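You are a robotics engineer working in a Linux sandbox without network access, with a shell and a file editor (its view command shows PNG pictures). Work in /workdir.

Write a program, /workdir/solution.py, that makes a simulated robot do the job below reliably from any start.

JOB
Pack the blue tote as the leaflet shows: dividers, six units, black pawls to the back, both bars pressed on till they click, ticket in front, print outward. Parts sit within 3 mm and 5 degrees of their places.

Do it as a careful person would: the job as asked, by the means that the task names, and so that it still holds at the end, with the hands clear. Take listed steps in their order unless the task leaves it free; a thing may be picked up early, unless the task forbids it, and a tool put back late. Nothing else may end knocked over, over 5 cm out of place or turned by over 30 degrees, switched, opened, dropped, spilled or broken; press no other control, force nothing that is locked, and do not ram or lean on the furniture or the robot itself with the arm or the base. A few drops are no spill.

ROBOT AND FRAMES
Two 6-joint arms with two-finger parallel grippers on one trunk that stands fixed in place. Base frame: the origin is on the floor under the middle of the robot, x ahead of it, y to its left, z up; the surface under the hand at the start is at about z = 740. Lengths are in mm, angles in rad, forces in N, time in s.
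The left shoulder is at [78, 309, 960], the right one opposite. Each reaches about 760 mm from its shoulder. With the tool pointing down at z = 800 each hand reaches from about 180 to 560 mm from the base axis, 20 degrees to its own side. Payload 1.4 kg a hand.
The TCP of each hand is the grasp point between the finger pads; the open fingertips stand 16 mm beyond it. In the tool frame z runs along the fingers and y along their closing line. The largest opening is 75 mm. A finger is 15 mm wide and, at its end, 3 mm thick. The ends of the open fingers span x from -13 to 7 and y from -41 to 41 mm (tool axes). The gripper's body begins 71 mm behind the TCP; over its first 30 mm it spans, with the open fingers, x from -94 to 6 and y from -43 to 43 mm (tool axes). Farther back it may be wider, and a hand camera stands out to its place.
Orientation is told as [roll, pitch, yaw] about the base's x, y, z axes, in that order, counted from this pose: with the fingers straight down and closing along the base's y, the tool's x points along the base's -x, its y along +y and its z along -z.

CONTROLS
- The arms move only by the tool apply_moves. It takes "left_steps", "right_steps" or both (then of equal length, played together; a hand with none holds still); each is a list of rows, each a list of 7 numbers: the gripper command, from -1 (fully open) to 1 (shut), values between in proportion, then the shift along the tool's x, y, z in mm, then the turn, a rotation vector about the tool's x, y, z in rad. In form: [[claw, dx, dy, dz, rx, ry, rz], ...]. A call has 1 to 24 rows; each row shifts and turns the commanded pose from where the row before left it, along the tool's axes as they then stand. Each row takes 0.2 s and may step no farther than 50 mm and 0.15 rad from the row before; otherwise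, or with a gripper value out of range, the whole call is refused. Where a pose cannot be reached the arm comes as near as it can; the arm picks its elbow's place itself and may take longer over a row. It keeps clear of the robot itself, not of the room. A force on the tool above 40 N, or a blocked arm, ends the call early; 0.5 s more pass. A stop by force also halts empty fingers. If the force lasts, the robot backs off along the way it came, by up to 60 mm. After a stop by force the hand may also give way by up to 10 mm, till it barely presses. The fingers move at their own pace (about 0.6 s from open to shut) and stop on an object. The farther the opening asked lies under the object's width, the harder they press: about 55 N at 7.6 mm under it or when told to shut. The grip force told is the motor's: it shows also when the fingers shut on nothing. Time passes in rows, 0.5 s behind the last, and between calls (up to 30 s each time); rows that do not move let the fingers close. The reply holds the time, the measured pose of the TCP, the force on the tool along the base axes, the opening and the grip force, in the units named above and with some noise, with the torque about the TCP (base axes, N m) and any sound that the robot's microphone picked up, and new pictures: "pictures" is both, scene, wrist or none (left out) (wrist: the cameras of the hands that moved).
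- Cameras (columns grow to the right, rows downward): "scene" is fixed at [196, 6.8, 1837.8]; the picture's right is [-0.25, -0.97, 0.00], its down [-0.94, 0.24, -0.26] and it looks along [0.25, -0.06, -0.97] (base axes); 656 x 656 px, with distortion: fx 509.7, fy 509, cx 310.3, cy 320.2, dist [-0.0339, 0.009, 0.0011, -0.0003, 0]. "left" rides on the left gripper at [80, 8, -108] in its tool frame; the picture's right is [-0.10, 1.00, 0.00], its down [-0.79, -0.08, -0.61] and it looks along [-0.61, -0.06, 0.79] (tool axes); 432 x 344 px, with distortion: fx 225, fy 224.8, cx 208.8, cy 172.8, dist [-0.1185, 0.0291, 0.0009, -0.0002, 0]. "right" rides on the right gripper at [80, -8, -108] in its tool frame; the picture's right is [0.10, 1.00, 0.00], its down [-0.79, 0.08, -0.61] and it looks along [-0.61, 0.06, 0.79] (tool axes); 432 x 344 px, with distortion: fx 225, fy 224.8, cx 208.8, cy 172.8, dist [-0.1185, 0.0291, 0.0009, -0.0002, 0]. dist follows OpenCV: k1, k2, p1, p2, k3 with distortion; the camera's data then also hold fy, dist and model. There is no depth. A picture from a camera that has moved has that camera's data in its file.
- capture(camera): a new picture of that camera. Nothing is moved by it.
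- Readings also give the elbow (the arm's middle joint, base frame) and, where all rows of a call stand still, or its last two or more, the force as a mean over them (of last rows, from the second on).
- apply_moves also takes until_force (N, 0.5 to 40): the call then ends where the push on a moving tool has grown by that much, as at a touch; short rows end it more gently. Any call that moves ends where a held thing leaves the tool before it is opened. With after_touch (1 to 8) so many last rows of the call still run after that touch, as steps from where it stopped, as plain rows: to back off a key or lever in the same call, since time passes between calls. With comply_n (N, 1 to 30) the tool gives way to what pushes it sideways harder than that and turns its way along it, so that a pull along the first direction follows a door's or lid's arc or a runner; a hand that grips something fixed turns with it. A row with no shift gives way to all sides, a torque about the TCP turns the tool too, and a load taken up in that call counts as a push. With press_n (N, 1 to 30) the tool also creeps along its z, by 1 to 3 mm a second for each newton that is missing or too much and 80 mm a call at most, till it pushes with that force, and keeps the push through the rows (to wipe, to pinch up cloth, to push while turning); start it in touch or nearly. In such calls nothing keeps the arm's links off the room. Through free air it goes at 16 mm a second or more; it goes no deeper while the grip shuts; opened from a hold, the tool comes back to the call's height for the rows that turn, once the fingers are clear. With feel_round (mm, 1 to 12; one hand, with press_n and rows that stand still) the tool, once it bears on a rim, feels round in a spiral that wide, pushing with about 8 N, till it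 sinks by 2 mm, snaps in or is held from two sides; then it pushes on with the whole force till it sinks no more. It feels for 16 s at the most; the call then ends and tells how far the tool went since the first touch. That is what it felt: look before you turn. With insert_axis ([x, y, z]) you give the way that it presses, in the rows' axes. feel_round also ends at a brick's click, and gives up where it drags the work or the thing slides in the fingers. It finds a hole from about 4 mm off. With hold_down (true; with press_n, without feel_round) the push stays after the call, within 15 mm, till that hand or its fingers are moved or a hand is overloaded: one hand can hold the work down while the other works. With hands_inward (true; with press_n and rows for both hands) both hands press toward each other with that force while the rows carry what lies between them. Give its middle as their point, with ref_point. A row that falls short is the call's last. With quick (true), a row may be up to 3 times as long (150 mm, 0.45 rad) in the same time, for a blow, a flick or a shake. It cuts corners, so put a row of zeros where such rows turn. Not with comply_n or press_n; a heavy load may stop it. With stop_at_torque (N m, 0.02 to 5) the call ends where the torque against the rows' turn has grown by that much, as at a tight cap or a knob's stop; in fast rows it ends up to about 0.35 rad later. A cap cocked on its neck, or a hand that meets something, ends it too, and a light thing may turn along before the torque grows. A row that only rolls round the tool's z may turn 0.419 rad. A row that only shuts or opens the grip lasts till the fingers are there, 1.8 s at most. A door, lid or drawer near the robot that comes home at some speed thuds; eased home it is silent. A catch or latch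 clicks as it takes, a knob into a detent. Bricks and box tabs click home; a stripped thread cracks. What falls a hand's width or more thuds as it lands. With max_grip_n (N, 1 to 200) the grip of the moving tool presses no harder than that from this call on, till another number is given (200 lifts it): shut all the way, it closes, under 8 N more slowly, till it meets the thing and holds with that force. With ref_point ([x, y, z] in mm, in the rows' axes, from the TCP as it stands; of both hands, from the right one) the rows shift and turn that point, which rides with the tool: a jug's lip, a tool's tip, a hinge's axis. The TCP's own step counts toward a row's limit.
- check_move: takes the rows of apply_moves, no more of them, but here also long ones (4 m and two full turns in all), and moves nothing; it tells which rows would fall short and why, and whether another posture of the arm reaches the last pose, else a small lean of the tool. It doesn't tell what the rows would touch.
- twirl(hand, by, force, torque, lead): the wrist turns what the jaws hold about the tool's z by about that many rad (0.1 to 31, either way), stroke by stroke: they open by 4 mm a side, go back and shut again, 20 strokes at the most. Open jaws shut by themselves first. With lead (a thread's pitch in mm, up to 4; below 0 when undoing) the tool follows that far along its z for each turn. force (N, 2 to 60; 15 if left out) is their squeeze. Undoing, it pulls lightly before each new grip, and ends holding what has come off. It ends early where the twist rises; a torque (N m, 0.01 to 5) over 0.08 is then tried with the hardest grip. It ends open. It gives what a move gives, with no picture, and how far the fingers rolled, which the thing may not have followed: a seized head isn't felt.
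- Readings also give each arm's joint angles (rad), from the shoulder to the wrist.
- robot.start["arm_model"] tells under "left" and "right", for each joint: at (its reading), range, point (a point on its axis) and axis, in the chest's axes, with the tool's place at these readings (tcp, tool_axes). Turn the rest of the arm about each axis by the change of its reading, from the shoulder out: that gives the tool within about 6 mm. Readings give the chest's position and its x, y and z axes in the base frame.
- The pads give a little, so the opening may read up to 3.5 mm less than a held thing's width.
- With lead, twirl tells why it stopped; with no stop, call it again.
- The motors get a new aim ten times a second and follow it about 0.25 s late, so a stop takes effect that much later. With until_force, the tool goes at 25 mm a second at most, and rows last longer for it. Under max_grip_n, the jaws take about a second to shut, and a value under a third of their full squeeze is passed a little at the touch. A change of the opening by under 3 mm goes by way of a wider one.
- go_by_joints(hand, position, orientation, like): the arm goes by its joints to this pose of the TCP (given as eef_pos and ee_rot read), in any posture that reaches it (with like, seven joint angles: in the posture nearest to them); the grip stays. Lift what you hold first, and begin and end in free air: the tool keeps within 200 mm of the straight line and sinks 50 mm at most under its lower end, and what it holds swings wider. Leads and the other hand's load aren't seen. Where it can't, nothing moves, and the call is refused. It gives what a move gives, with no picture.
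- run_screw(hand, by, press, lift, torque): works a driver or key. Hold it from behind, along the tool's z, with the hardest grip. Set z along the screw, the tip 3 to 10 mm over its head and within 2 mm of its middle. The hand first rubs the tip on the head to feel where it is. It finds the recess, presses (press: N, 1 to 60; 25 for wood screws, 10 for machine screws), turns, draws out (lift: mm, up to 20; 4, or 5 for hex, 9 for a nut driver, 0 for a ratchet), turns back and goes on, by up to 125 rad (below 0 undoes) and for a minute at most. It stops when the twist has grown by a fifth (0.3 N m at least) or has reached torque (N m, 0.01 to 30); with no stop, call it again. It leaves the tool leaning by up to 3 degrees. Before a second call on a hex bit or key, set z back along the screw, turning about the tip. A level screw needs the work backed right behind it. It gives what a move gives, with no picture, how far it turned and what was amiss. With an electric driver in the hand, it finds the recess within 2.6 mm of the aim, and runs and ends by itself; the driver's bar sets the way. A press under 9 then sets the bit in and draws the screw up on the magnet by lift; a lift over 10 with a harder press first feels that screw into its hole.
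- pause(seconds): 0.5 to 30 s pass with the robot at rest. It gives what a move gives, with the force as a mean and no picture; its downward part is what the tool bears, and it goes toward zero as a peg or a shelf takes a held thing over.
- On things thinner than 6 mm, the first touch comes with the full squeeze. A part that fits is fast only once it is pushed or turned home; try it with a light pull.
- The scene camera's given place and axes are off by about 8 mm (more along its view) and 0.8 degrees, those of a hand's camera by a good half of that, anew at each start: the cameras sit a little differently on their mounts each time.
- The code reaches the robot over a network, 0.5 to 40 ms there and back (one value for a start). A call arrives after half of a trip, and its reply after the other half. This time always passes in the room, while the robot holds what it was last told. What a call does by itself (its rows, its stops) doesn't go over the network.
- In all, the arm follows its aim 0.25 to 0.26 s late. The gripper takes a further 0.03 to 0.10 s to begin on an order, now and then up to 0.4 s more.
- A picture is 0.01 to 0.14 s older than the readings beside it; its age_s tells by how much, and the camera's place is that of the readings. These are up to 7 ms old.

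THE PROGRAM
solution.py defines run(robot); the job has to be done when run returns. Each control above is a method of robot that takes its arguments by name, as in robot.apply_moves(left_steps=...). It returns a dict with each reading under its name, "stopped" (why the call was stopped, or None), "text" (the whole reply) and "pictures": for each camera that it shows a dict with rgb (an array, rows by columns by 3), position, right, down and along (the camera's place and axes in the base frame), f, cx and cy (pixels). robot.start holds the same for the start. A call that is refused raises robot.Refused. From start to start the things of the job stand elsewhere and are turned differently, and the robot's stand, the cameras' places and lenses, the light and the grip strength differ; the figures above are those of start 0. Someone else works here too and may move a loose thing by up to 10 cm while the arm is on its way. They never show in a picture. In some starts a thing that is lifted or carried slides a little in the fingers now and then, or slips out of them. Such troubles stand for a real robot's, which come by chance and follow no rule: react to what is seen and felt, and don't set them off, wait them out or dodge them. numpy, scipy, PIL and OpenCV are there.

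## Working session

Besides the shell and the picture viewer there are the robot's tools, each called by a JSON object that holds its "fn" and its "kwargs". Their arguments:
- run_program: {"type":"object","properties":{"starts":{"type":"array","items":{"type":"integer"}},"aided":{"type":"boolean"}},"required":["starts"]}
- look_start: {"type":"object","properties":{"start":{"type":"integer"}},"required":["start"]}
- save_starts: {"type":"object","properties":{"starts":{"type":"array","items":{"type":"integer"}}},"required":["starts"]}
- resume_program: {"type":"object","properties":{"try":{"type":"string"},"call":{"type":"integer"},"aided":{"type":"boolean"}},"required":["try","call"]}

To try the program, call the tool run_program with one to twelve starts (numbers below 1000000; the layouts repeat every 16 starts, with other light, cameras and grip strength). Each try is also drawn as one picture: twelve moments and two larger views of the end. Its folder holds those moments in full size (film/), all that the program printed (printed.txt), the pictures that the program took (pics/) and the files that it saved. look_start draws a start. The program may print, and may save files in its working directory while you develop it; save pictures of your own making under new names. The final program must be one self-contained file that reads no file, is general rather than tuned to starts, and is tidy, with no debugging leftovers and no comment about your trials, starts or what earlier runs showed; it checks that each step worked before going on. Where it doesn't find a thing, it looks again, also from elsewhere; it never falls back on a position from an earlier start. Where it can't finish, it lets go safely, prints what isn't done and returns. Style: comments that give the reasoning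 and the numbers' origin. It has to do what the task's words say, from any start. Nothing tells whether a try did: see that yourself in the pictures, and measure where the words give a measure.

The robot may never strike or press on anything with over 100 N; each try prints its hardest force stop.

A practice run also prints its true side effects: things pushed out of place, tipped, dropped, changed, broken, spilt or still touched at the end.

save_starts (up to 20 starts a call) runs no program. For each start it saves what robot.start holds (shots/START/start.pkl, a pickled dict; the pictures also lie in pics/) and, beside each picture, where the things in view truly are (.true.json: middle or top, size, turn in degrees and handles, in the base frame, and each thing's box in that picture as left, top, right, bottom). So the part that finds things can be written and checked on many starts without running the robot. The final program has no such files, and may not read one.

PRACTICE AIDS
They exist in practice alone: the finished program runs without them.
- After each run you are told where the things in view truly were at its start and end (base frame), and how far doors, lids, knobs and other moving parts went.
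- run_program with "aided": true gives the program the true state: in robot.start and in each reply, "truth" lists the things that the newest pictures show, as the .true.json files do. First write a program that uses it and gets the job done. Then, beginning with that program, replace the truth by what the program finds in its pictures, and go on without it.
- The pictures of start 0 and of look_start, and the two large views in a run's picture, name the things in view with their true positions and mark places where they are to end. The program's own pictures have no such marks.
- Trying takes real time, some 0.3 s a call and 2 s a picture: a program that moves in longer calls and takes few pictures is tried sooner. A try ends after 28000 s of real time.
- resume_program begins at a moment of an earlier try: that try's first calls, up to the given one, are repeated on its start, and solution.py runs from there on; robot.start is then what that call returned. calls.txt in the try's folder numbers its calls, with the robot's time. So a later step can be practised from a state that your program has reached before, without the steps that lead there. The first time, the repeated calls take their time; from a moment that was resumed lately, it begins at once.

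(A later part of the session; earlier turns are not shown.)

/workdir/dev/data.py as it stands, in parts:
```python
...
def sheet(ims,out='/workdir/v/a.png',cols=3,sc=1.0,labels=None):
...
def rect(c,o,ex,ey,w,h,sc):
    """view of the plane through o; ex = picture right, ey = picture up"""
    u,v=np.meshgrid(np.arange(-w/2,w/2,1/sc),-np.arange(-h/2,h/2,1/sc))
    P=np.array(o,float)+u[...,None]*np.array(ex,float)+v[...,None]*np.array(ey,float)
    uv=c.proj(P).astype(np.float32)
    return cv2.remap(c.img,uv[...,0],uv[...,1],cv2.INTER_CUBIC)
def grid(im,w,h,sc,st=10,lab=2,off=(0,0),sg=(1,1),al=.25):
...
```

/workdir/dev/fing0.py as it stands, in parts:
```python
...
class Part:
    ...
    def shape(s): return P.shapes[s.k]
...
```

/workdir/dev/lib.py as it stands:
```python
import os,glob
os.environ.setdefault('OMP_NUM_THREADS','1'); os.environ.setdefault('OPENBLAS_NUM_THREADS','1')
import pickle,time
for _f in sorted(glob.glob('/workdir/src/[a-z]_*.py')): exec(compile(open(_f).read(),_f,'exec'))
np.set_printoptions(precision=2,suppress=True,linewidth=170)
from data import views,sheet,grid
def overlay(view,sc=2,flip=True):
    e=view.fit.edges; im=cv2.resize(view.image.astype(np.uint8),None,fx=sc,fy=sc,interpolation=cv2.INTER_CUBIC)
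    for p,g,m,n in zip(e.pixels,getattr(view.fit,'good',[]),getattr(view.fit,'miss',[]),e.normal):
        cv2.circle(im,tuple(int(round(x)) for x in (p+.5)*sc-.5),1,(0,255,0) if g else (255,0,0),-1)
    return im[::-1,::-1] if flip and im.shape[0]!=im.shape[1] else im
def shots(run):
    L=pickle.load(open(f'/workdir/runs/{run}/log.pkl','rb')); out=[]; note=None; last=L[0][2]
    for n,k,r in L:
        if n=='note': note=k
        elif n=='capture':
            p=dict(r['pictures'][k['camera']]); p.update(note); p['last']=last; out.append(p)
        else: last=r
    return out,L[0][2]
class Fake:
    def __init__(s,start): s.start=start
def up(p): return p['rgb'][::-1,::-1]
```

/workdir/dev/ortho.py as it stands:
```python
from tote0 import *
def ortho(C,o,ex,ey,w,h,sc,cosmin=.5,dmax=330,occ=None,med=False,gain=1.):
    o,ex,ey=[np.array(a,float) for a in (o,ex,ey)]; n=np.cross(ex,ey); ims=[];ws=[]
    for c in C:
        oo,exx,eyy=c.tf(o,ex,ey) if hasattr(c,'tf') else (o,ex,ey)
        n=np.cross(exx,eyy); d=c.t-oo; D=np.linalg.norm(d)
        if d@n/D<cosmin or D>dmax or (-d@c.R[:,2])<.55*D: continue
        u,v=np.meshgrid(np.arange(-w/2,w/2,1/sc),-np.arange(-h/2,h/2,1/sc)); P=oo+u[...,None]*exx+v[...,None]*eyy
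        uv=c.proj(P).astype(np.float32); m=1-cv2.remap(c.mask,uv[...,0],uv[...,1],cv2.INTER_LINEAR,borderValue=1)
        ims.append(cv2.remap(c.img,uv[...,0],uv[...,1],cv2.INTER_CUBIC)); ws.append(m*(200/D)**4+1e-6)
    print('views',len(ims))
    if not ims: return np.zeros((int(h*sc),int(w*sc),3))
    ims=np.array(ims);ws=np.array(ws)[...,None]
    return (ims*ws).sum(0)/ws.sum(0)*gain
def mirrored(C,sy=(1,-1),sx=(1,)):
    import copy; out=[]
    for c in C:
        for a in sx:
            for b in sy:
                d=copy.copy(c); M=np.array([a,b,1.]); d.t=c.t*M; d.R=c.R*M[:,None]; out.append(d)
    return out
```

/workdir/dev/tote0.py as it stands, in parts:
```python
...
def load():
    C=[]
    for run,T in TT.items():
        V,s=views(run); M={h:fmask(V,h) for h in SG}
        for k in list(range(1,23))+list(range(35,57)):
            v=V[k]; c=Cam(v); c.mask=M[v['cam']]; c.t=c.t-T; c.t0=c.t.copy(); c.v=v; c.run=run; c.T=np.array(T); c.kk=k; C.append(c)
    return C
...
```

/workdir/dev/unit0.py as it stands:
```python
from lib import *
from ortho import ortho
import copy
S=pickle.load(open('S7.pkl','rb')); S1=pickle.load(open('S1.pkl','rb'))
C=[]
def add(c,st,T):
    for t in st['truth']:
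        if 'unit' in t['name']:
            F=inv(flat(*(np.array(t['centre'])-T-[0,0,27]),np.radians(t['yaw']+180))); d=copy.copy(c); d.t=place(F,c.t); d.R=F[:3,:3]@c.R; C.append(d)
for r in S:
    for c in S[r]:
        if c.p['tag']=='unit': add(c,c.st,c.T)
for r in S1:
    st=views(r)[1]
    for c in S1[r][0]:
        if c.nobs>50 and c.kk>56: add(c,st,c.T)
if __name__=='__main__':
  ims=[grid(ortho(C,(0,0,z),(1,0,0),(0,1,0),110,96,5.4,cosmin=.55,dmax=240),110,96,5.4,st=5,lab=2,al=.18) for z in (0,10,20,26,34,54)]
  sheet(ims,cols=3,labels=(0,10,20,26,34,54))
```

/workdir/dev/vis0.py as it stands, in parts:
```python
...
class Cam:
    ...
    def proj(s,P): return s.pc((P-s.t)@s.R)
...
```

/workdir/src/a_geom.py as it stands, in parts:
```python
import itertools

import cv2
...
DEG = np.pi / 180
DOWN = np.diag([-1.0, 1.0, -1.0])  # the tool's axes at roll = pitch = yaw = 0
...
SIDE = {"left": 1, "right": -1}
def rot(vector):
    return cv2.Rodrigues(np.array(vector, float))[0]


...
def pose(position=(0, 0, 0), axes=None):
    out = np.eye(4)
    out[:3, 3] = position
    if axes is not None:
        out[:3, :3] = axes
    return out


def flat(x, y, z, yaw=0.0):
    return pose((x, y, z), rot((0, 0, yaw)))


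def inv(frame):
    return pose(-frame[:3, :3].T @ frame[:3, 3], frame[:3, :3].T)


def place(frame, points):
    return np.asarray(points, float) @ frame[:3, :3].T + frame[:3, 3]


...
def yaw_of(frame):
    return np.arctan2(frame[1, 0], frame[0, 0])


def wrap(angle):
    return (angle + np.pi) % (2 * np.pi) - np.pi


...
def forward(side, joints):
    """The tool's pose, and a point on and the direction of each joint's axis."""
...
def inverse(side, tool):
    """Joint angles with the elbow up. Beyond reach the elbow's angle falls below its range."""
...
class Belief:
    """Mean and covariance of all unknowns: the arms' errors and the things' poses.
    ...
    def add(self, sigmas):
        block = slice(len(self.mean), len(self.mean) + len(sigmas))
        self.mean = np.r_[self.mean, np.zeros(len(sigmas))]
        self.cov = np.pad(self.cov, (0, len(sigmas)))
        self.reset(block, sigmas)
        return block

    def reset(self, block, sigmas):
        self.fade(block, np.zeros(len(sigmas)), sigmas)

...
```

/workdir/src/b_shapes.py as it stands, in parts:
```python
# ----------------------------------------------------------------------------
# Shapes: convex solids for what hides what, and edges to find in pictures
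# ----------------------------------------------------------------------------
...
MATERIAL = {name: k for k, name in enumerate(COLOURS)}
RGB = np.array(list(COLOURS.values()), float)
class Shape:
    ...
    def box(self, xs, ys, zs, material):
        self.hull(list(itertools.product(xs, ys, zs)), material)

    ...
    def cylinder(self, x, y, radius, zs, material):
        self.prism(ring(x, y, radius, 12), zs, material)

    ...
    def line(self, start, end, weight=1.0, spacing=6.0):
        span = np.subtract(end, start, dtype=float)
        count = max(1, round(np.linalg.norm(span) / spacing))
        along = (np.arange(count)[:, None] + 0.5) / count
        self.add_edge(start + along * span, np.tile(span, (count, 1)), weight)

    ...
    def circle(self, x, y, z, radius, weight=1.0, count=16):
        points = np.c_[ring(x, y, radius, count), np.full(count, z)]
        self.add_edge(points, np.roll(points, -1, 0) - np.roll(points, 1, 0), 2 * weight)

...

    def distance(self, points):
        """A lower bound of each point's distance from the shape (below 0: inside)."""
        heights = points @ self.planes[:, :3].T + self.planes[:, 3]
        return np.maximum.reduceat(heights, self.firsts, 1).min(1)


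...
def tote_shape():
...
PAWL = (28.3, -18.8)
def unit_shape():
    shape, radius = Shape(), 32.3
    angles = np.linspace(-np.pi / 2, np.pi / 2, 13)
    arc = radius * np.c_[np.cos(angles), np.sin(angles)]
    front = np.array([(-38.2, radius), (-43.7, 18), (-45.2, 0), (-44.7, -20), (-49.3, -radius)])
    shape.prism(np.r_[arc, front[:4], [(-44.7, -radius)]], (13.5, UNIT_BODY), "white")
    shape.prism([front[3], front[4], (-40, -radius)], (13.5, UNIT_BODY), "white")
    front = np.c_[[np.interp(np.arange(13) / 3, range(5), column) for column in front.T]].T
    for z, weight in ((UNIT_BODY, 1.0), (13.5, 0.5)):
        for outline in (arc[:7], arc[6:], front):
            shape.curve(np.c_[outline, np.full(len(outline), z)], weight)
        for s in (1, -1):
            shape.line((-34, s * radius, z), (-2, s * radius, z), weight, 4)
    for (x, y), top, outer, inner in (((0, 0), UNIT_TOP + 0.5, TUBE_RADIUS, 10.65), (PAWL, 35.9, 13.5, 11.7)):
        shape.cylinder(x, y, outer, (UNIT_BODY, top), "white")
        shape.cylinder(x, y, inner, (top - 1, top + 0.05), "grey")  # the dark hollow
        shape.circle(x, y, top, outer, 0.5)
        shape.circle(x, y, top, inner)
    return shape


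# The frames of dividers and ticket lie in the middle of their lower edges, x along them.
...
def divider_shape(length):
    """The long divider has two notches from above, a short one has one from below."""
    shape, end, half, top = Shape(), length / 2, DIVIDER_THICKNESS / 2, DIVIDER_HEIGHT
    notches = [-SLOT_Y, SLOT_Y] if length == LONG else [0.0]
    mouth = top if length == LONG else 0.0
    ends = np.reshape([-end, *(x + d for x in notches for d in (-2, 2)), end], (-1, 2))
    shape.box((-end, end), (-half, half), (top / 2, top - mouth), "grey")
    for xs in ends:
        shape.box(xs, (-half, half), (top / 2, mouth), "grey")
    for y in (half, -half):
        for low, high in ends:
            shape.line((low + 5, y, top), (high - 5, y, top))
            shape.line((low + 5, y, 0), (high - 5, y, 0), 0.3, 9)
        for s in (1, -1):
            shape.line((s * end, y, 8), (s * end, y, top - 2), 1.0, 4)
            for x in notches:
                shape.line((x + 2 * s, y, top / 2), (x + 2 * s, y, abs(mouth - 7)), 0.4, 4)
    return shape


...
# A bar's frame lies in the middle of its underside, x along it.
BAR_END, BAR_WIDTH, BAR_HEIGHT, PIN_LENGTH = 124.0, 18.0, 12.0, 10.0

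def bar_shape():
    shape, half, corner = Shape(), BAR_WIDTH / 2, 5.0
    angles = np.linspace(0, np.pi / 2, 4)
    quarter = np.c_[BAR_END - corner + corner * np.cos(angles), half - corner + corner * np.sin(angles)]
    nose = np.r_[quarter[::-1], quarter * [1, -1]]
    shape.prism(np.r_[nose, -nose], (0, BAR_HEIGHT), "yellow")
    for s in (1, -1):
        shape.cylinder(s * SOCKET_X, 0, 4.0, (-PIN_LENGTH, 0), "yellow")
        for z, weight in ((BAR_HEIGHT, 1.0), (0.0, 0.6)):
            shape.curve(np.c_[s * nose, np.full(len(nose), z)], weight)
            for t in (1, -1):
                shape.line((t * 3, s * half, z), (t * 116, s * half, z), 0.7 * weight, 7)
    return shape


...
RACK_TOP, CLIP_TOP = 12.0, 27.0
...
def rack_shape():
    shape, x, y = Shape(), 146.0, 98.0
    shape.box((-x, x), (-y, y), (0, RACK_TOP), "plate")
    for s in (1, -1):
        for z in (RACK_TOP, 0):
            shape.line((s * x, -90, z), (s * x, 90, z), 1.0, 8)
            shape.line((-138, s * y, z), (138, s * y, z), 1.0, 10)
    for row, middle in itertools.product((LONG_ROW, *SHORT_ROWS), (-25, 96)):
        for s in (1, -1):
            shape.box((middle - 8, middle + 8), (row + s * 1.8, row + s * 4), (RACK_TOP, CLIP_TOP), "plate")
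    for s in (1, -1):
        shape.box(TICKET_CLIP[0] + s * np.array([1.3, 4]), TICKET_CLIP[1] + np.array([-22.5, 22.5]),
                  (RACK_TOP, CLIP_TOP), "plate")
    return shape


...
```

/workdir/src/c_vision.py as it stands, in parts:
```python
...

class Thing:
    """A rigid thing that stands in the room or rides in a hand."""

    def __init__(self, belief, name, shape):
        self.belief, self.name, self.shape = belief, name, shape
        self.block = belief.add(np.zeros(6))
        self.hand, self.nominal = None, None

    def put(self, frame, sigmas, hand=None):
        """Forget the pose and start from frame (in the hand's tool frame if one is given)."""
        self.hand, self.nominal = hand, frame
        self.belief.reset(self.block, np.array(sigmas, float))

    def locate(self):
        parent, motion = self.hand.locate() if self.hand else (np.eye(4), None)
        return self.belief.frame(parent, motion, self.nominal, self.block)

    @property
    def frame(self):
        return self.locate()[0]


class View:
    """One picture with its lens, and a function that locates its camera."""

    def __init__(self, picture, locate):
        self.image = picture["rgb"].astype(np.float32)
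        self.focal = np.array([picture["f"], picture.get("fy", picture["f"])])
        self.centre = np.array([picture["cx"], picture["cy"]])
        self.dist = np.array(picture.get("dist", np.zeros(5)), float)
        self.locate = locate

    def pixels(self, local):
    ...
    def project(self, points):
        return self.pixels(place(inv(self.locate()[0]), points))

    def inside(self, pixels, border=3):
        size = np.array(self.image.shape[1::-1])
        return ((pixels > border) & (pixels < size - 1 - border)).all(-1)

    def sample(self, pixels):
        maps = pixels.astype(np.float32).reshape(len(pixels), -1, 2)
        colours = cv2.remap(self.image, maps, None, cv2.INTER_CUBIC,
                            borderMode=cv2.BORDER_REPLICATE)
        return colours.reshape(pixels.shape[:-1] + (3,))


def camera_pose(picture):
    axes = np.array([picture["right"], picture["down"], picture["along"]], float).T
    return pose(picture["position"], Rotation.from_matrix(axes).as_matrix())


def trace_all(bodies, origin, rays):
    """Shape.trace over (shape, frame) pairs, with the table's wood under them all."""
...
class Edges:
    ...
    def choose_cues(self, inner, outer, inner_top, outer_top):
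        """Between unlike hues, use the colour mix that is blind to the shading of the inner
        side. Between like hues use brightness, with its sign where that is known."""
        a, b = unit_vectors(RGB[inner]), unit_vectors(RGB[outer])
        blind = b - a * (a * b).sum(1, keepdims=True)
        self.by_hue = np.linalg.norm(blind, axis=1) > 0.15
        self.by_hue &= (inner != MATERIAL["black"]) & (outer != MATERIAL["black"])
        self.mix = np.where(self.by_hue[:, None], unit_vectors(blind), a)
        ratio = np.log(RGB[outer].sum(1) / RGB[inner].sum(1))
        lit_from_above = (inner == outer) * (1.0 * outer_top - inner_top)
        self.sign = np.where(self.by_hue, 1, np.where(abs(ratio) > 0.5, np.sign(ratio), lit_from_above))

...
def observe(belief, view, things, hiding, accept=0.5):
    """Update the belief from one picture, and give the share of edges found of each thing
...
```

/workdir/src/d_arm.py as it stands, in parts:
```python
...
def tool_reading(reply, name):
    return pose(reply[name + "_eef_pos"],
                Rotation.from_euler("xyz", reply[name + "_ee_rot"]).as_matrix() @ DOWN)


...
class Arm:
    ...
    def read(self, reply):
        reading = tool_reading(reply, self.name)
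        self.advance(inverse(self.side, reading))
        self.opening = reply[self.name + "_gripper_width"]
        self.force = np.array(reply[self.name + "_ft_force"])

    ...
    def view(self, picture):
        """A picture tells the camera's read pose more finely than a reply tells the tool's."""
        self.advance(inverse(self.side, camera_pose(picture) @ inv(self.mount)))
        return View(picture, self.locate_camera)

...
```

View /workdir/v/a.png

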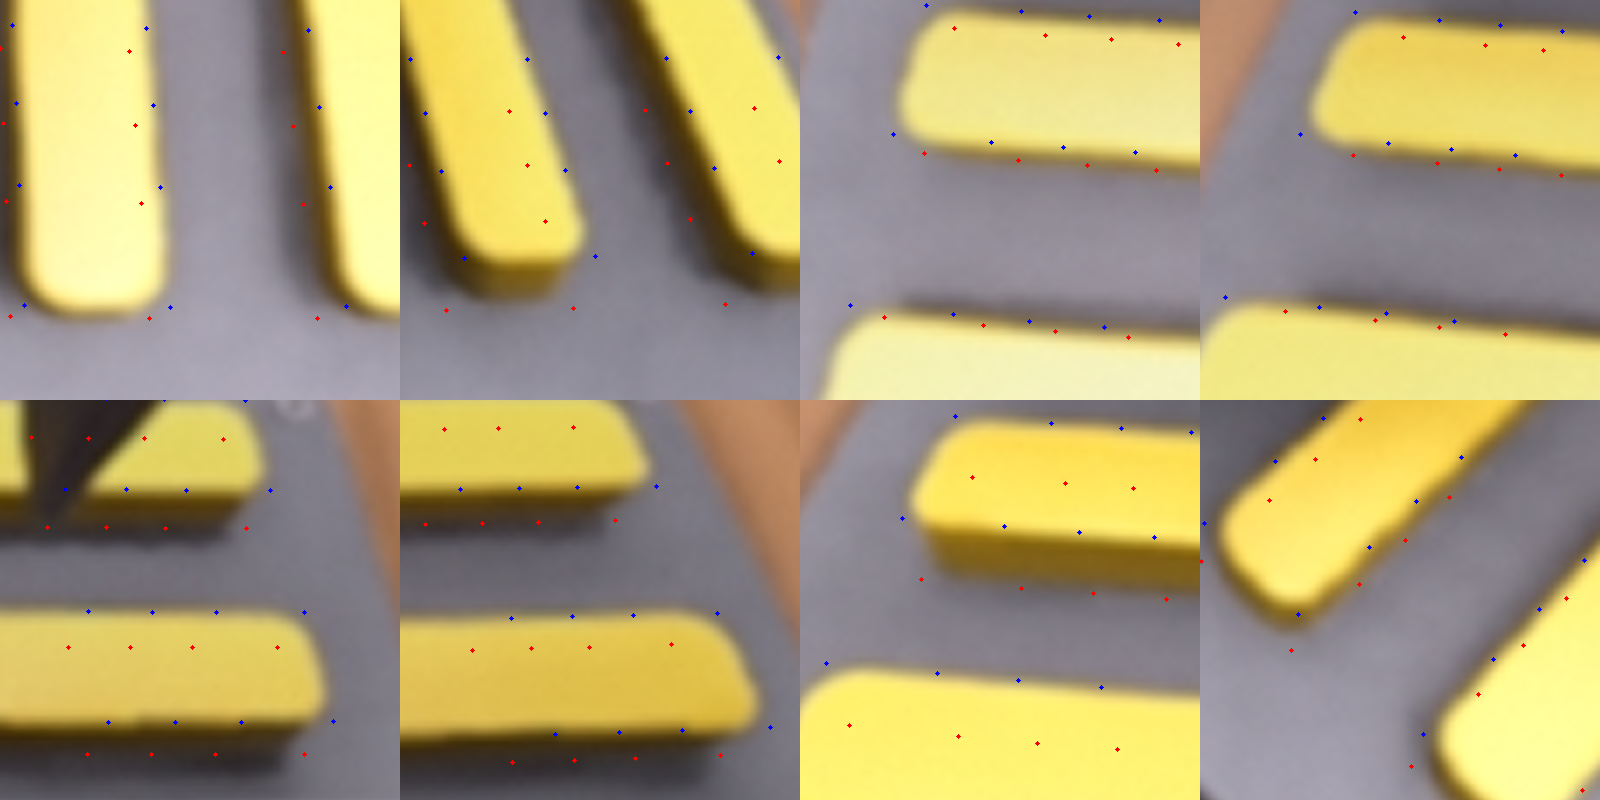

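```bash
cd /workdir/dev; cat > t.py <<'E'
from lib import *
from unit0 import C as CC
from data import rect
L=[]
for c in CC:
    d=c.t-[3,0,25]; D=np.linalg.norm(d); uv=c.proj(np.array([3,0,25.]))
    if D<230 and (-d@c.R[:,2])>.6*D and 50<uv[0]<380 and 40<uv[1]<300 and c.mask[max(0,int(uv[1])-25):int(uv[1])+25,max(0,int(uv[0])-30):int(uv[0])+30].mean()<.02: L.append((d[2]/D,c))
L.sort(key=lambda x:-x[0]); ims=[]
for e,c in L[:3]+L[len(L)//2:len(L)//2+2]+L[-3:]:
    ims.append(grid(rect(c,(3.4,0,33),(0,-1,0),(1,0,0),110,110,3.2),110,110,3.2,sg=(-1,1),al=.15))
sheet(ims,cols=4); print([round(e,2) for e,c in L])
E
python t.py
```

```text
[np.float64(0.97), np.float64(0.97), np.float64(0.95), np.float64(0.95), np.float64(0.95), np.float64(0.94), np.float64(0.93), np.float64(0.93), np.float64(0.93), np.float64(0.93), np.float64(0.93), np.float64(0.93), np.float64(0.92), np.float64(0.92), np.float64(0.91), np.float64(0.91), np.float64(0.9), np.float64(0.9), np.float64(0.9), np.float64(0.88), np.float64(0.84), np.float64(0.83), np.float64(0.8), np.float64(0.74), np.float64(0.73), np.float64(0.71), np.float64(0.71), np.float64(0.71), np.float64(0.71), np.float64(0.65), np.float64(0.64), np.float64(0.59)]
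```

View /workdir/v/a.png

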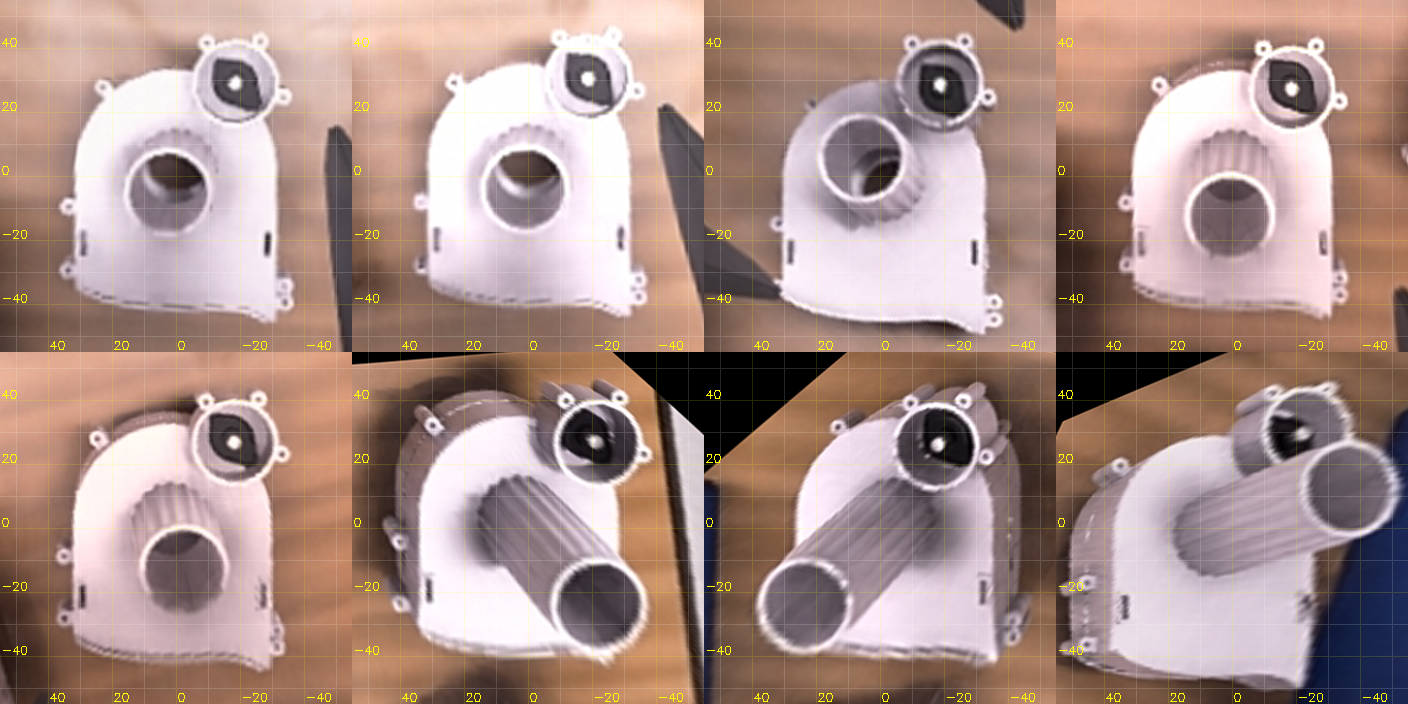

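```bash
cd /workdir; python - <<'E'
s=open('src/b_shapes.py').read()
s=s.replace('''        shape.circle(x, y, top, inner)
    return shape
''','''        shape.circle(x, y, top, inner)
    shape.cylinder(*PAWL, 8.5, (35, 36.0), "black")
    return shape
''')
s=s.replace("124.0, 18.0, 12.0, 10.0","124.0, 18.0, 10.0, 12.0")
s=s.replace("((BAR_HEIGHT, 1.0), (0.0, 0.6))","((BAR_HEIGHT, 1.0), (0.0, 0.3))")
s=s.replace('''        for z in (RACK_TOP, 0):
            shape.line((s * x, -90, z), (s * x, 90, z), 1.0, 8)
            shape.line((-138, s * y, z), (138, s * y, z), 1.0, 10)''','''        for z, weight in ((RACK_TOP, 1.0), (2.5, 0.4)):
            shape.line((s * x, -90, z), (s * x, 90, z), weight, 8)
            shape.line((-138, s * y, z), (138, s * y, z), weight, 10)''')
s=s.replace("shape.box((-x, x), (-y, y), (0, RACK_TOP), \"plate\")","shape.box((-x, x), (-y, y), (2.5, RACK_TOP), \"plate\")")
s=s.replace('''            shape.line((s * end, y, 8), (s * end, y, top - 2), 1.0, 4)''','''            shape.line((s * end, y, 14), (s * end, y, top - 2), 1.0, 4)''')
open('src/b_shapes.py','w').write(s)
s=open('src/c_vision.py').read()
s=s.replace('''        blind = b - a * (a * b).sum(1, keepdims=True)
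''','''        alike = (a * b).sum(1, keepdims=True)
        # Yellow is so bright that it is better told from the other side, in light or shade.
        blind = np.where((inner == MATERIAL["yellow"])[:, None], b * alike - a, b - a * alike)
''')
s+='''

def sweep(view, shape, height, centre, radius, yaws, bodies):
    """Coarse search for an upright shape whose frame lies at this height: its likeness (up
    to 1) and frame at the best few places within radius of centre, the best first.

    The picture is flattened onto the plane of the shape's middle and correlated with
    a rendering of the shape at centre, among the other bodies.
    """
    origin, cell = view.locate()[0][:3, 3], 2.0
    middle = np.r_[centre[:2], height + (shape.low[2] + shape.high[2]) / 2]
    size = np.linalg.norm(np.maximum(-shape.low, shape.high)[:2]) + 12
    half, extra = int(size / cell), int(radius / cell)
    steps = cell * np.arange(-half - extra, half + extra + 1)
    points = middle + np.stack(np.meshgrid(steps, steps, [0.0], indexing="ij"), -1)[:, :, 0]
    pixels = view.project(points)
    ground = np.sqrt(np.maximum(view.sample(pixels), 0))  # the root tames highlights
    rays = points[extra:-extra, extra:-extra].reshape(-1, 3) - origin
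    likeness = []
    for yaw in yaws:
        _, material, top, owner = trace_all([(shape, flat(*centre[:2], height, yaw))] + bodies, origin, rays)
        colours = np.sqrt(RGB[material] * np.where(top | (owner < 0), 1.0, 0.6)[:, None])
        template = cv2.GaussianBlur(colours.reshape(2 * half + 1, -1, 3).astype(np.float32), (0, 0), 0.8)
        mask = cv2.dilate((owner == 0).reshape(2 * half + 1, -1).astype(np.uint8), np.ones((11, 11)))
        likeness.append(cv2.matchTemplate(ground, template, cv2.TM_CCOEFF_NORMED, mask=mask))
    likeness = np.nan_to_num(np.array(likeness), posinf=0) * view.inside(pixels[half:-half, half:-half])
    best = likeness.max(0)
    apart = int(min(shape.high[:2] - shape.low[:2]) / cell) | 1
    peaks = np.argwhere((best == cv2.dilate(best, np.ones((apart, apart)))) & (best > 0))
    peaks = sorted(peaks, key=lambda peak: -best[tuple(peak)])[:12]
    return [(best[i, j], flat(*(centre[:2] + cell * (np.array([i, j]) - extra)), height,
                              yaws[likeness[:, i, j].argmax()])) for i, j in peaks]
'''
open('src/c_vision.py','w').write(s)
E
cd dev; cat > scene0.py <<'E'
from lib import *
import json,sys
TS,US,BS,RS=tote_shape(),unit_shape(),bar_shape(),rack_shape()
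for n in range(16):
    st=pickle.load(open(f'/workdir/shots/{n}/start.pkl','rb')); tr=json.load(open(f'/workdir/shots/{n}/pics/000_scene.true.json'))['things']
    p=st['pictures']['scene']; B=Belief(); cb=B.add([5,5,10,.009,.009,.009]); m=camera_pose(p); v=View(p,lambda:B.frame(np.eye(4),None,m,cb))
    t0=time.time()
    c=sweep(v,TS,740,np.array([500.,0]),250,np.arange(-2,3)*6*DEG,[]); T=c[0][1]
    tote=Thing(B,'t',TS); tote.put(T,[6,6,.3,.002,.002,.05]); r=observe(B,v,[tote],lambda:[],.4); T=tote.frame
    L=[t for t in tr if t['name']=='long divider']; tt=np.array(L[0]['centre'][:2])+[12,268] if L else np.zeros(2)
    print(n,'tote',[round(float(x[0]),2) for x in c[:2]],round(float(r.get(tote,0)),2),T[:2,3]-tt,round(yaw_of(T)/DEG,1),round(time.time()-t0,1),end=' ')
    t0=time.time()
    c=sweep(v,US,740,place(T,[50,290,0]),280,np.arange(8)*45*DEG,[]); U=[t for t in tr if 'unit' in t['name']]; out=[]
    for s,F in c[:8]:
        s2,F=sweep(v,US,740,F[:3,3],14,np.arange(24)*15*DEG,[])[0]
        u=min(U,key=lambda u:np.linalg.norm(u['centre'][:2]-F[:2,3])); d=np.linalg.norm(u['centre'][:2]-F[:2,3])
        out.append(f"{s:.2f}/{s2:.2f}"+(f"[{d:.0f},{wrap(yaw_of(F)-(u['yaw']+180)*DEG)/DEG:.0f}]" if d<30 else 'X'))
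    print(len(U),' '.join(out),round(time.time()-t0,1))
E
python scene0.py
```

```text
0 tote [0.56, 0.1] 0.82 [ 3.46 -6.4 ] 0.2 1.6 6 0.82/0.82[9,-2] 0.81/0.82[10,0] 0.81/0.82[6,0] 0.80/0.80[4,0] 0.75/0.78[7,7] 0.67/0.79[7,4] 0.46/0.46X 0.44/0.44X 8.2
1 tote [0.55, 0.1] 0.75 [-9.49 13.73] 1.0 1.5 6 0.80/0.82[21,-3] 0.79/0.82[21,3] 0.79/0.78[16,-6] 0.77/0.80[18,3] 0.76/0.78[21,7] 0.63/0.82[18,2] 0.47/0.48X 0.47/0.45X 8.0
2 tote [0.29, 0.17] 0.6 [2.02 6.45] -0.6 1.8 6 0.79/0.80[4,3] 0.59/0.63[8,-3] 0.52/0.52[16,-119] 0.49/0.49X 0.46/0.46X 0.45/0.47X 0.44/0.46X 0.42/0.47X 8.1
3 tote [0.38, 0.17] 0.68 [  6.02 -24.95] 0.1 1.8 6 0.82/0.82[27,1] 0.81/0.81[28,1] 0.77/0.76[28,-6] 0.77/0.78[28,-5] 0.73/0.74[26,-5] 0.71/0.82[27,-3] 0.48/0.48X 0.44/0.48X 8.2
4 tote [0.56, 0.1] 0.81 [11.6  -1.22] -0.4 2.4 6 0.66/0.66[11,-6] 0.59/0.59[17,-5] 0.57/0.58[8,-5] 0.55/0.56[25,-105] 0.46/0.48X 0.46/0.47X 0.46/0.47X 0.46/0.48X 8.6
5 tote [0.42] 0.65 [12.01 24.67] -0.4 1.9 6 0.69/0.76X 0.67/0.66X 0.58/0.59X 0.49/0.50X 0.48/0.48X 0.47/0.48X 0.45/0.46X 0.42/0.45X 8.1
6 tote [0.67, 0.14] 0.82 [-16.81  11.58] 0.1 1.5 6 0.82/0.84[24,1] 0.80/0.81[18,-2] 0.78/0.77[23,-5] 0.76/0.77[25,-5] 0.71/0.82[24,3] 0.65/0.80[18,0] 0.47/0.47X 0.43/0.47X 8.7
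7 tote [0.58, 0.16] 0.77 [ 6.56 16.34] 0.1 1.6 6 0.82/0.82[19,0] 0.80/0.80[20,-1] 0.79/0.80[22,-2] 0.73/0.75[20,7] 0.73/0.76[18,-6] 0.69/0.79[24,-4] 0.45/0.44X 0.45/0.46X 8.5
8 tote [0.66] 0.79 [ -3.76 -10.63] 0.5 1.6 6 0.72/0.72[13,6] 0.71/0.73[16,-4] 0.61/0.61[13,0] 0.58/0.59[14,-48] 0.53/0.51X 0.45/0.48X 0.44/0.46X 0.43/0.42X 9.1
9 tote [0.76, 0.17] 0.82 [  9.79 -12.81] -0.2 2.1 6 0.78/0.79[15,5] 0.77/0.79[15,5] 0.74/0.75[19,2] 0.70/0.72[16,-4] 0.67/0.73[16,4] 0.50/0.55[18,2] 0.50/0.51X 0.44/0.45X 10.7
10 tote [0.46, 0.11] 0.66 [-8.42  0.45] 0.1 2.1 6 0.80/0.80[12,0] 0.78/0.79[10,1] 0.69/0.76[3,-6] 0.66/0.68[11,7] 0.53/0.54[5,-3] 0.49/0.54[15,-168] 0.47/0.50X 0.47/0.47X 9.1
11 tote [0.7, 0.1] 0.84 [ 2.4  -5.86] 0.3 1.6 6 0.80/0.81[7,0] 0.78/0.79[7,3] 0.72/0.73[10,-6] 0.72/0.74[7,-8] 0.68/0.81[8,-3] 0.48/0.49X 0.44/0.49X 0.43/0.39X 8.4
12 tote [0.61, 0.14] 0.8 [19.81 -3.53] 0.8 1.6 6 0.80/0.80[13,0] 0.79/0.80[19,-2] 0.78/0.78[10,-5] 0.77/0.80[13,-3] 0.76/0.77[20,-7] 0.63/0.83[15,0] 0.45/0.48X 0.45/0.45X 8.8
13 tote [0.51, 0.15] 0.87 [17.92 -0.13] -0.9 1.7 6 0.79/0.82[19,0] 0.76/0.77[21,-6] 0.76/0.76[26,5] 0.64/0.81[21,-3] 0.64/0.80X 0.48/0.54[22,2] 0.47/0.47X 0.46/0.48X 8.6
14 tote [0.59, 0.12] 0.81 [-1.66 -0.46] -0.5 1.7 6 0.78/0.77[3,-5] 0.76/0.78[4,-4] 0.71/0.73[5,5] 0.65/0.82[2,5] 0.65/0.79[3,2] 0.64/0.79[4,-3] 0.46/0.45X 0.45/0.45X 8.7
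15 tote [0.61] 0.78 [-2.78 16.77] 1.2 1.6 6 0.81/0.82[22,1] 0.81/0.83[18,2] 0.79/0.80[22,-1] 0.79/0.80[21,-3] 0.72/0.82[19,5] 0.65/0.80[19,-4] 0.45/0.47X 0.45/0.49X 8.9
```

```bash
cd /workdir; python - <<'E'
s=open('src/b_shapes.py').read()
s=s.replace('''    def distance(self, points):''','''    @functools.cached_property
    def outline(self):
        """Points on the solids' edges, some 6 mm apart."""
        points = []
        for corners in self.corners:
            pairs = {pair for face in ConvexHull(corners).simplices
                     for pair in itertools.combinations(sorted(face), 2)}
            for a, b in corners[list(pairs)]:
                points.append(np.linspace(a, b, int(np.linalg.norm(b - a) / 6) + 2))
        points = np.concatenate(points)
        return points[np.unique(np.round(points / 3), axis=0, return_index=True)[1]]

    def distance(self, points):''')
open('src/b_shapes.py','w').write(s)
s=open('src/a_geom.py').read()
s=s.replace("import itertools\n","import functools\nimport itertools\n")
open('src/a_geom.py','w').write(s)
s=open('src/c_vision.py').read()
old=s[s.index('class Thing:'):s.index('class View:')]
new='''class Thing:
    """A rigid thing that stands in the room or rides with a carrier: a hand or the tote."""

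    def __init__(self, belief, name, shape):
        self.belief, self.name, self.shape = belief, name, shape
        self.block = belief.add(np.zeros(6))
        self.carrier, self.nominal = None, None

    def put(self, frame, sigmas, carrier=None):
        """Forget the pose and start from frame, given in the room. The sigmas (mm and rad)
        count along the carrier's axes."""
        self.carrier = carrier
        self.nominal = inv(carrier.locate()[0]) @ frame if carrier else frame
        self.belief.reset(self.block, np.array(sigmas, float))

    def unsettle(self, sigmas):
        """It may have shifted and turned by so much: in a hand, about the fingertips."""
        lever = self.nominal[:3, 3] - (0, 0, 8) if isinstance(self.carrier, Arm) else np.zeros(3)
        spread = np.diag(np.array(sigmas, float))
        spread[:3, 3:] = np.cross(spread[3:, 3:], lever).T
        self.belief.cov[self.block, self.block] += spread @ spread.T

    def locate(self):
        parent, motion = self.carrier.locate() if self.carrier else (np.eye(4), None)
        return self.belief.frame(parent, motion, self.nominal, self.block)

    @property
    def frame(self):
        return self.locate()[0]


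'''
s=s.replace(old,new)
open('src/c_vision.py','w').write(s)
E
cd dev; cat > t.py <<'E'
from lib import *
# stiffness from the logs: torque implied by the force reading against the command's lead
for run in ('004_start2','006_start2','005_start1'):
    L=pickle.load(open(f'/workdir/runs/{run}/log.pkl','rb')); st=L[0][2]; cmd={h:tool_reading(st,h) for h in SIDE}; X=[];Y=[]
    for n,k,r in L[1:]:
        if n=='go_by_joints': cmd[k['hand']]=pose(k['position'],Rotation.from_euler('xyz',k['orientation']).as_matrix()@DOWN)
        if n!='apply_moves': continue
        for h in SIDE:
            if not k.get(h+'_steps'): continue
            for row in k[h+'_steps']: cmd[h]=cmd[h]@pose(row[1:4],rot(row[4:]))
            q=inverse(SIDE[h],tool_reading(r,h)); c=inverse(SIDE[h],cmd[h]); T,P,D=forward(SIDE[h],q)
            F=np.array(r[h+'_ft_force']); M=np.array(r[h+'_moment'])
            tau=(np.cross(D,(T[:3,3]-P)/1000)@F)+D@M
            if abs(c-q).max()<.06: X.append(c-q); Y.append(tau)
    X=np.array(X);Y=np.array(Y); print(run,len(X))
    if len(X)>10:
      for j in range(6):
        p=np.polyfit(X[:,j],Y[:,j],1); print(j,p,np.std(Y[:,j]-np.polyval(p,X[:,j])).round(3),np.std(X[:,j]).round(4))
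E
python t.py
```

```text
004_start2 114
0 [-8.89 -0.02] 0.198 0.0037
1 [6.81 0.1 ] 0.447 0.0143
2 [-45.48   0.5 ] 0.542 0.0131
3 [-17.1    0.31] 0.605 0.0112
4 [-2.75  0.02] 0.087 0.009
5 [ 0.72 -0.  ] 0.044 0.009Traceback (most recent call last):
  File "/workdir/dev/t.py", line 4, in <module>
    L=pickle.load(open(f'/workdir/runs/{run}/log.pkl','rb')); st=L[0][2]; cmd={h:tool_reading(st,h) for h in SIDE}; X=[];Y=[]
                  ~~~~^^^^^^^^^^^^^^^^^^^^^^^^^^^^^^^^^^^^^
FileNotFoundError: [Errno 2] No such file or directory: '/workdir/runs/006_start2/log.pkl'
```

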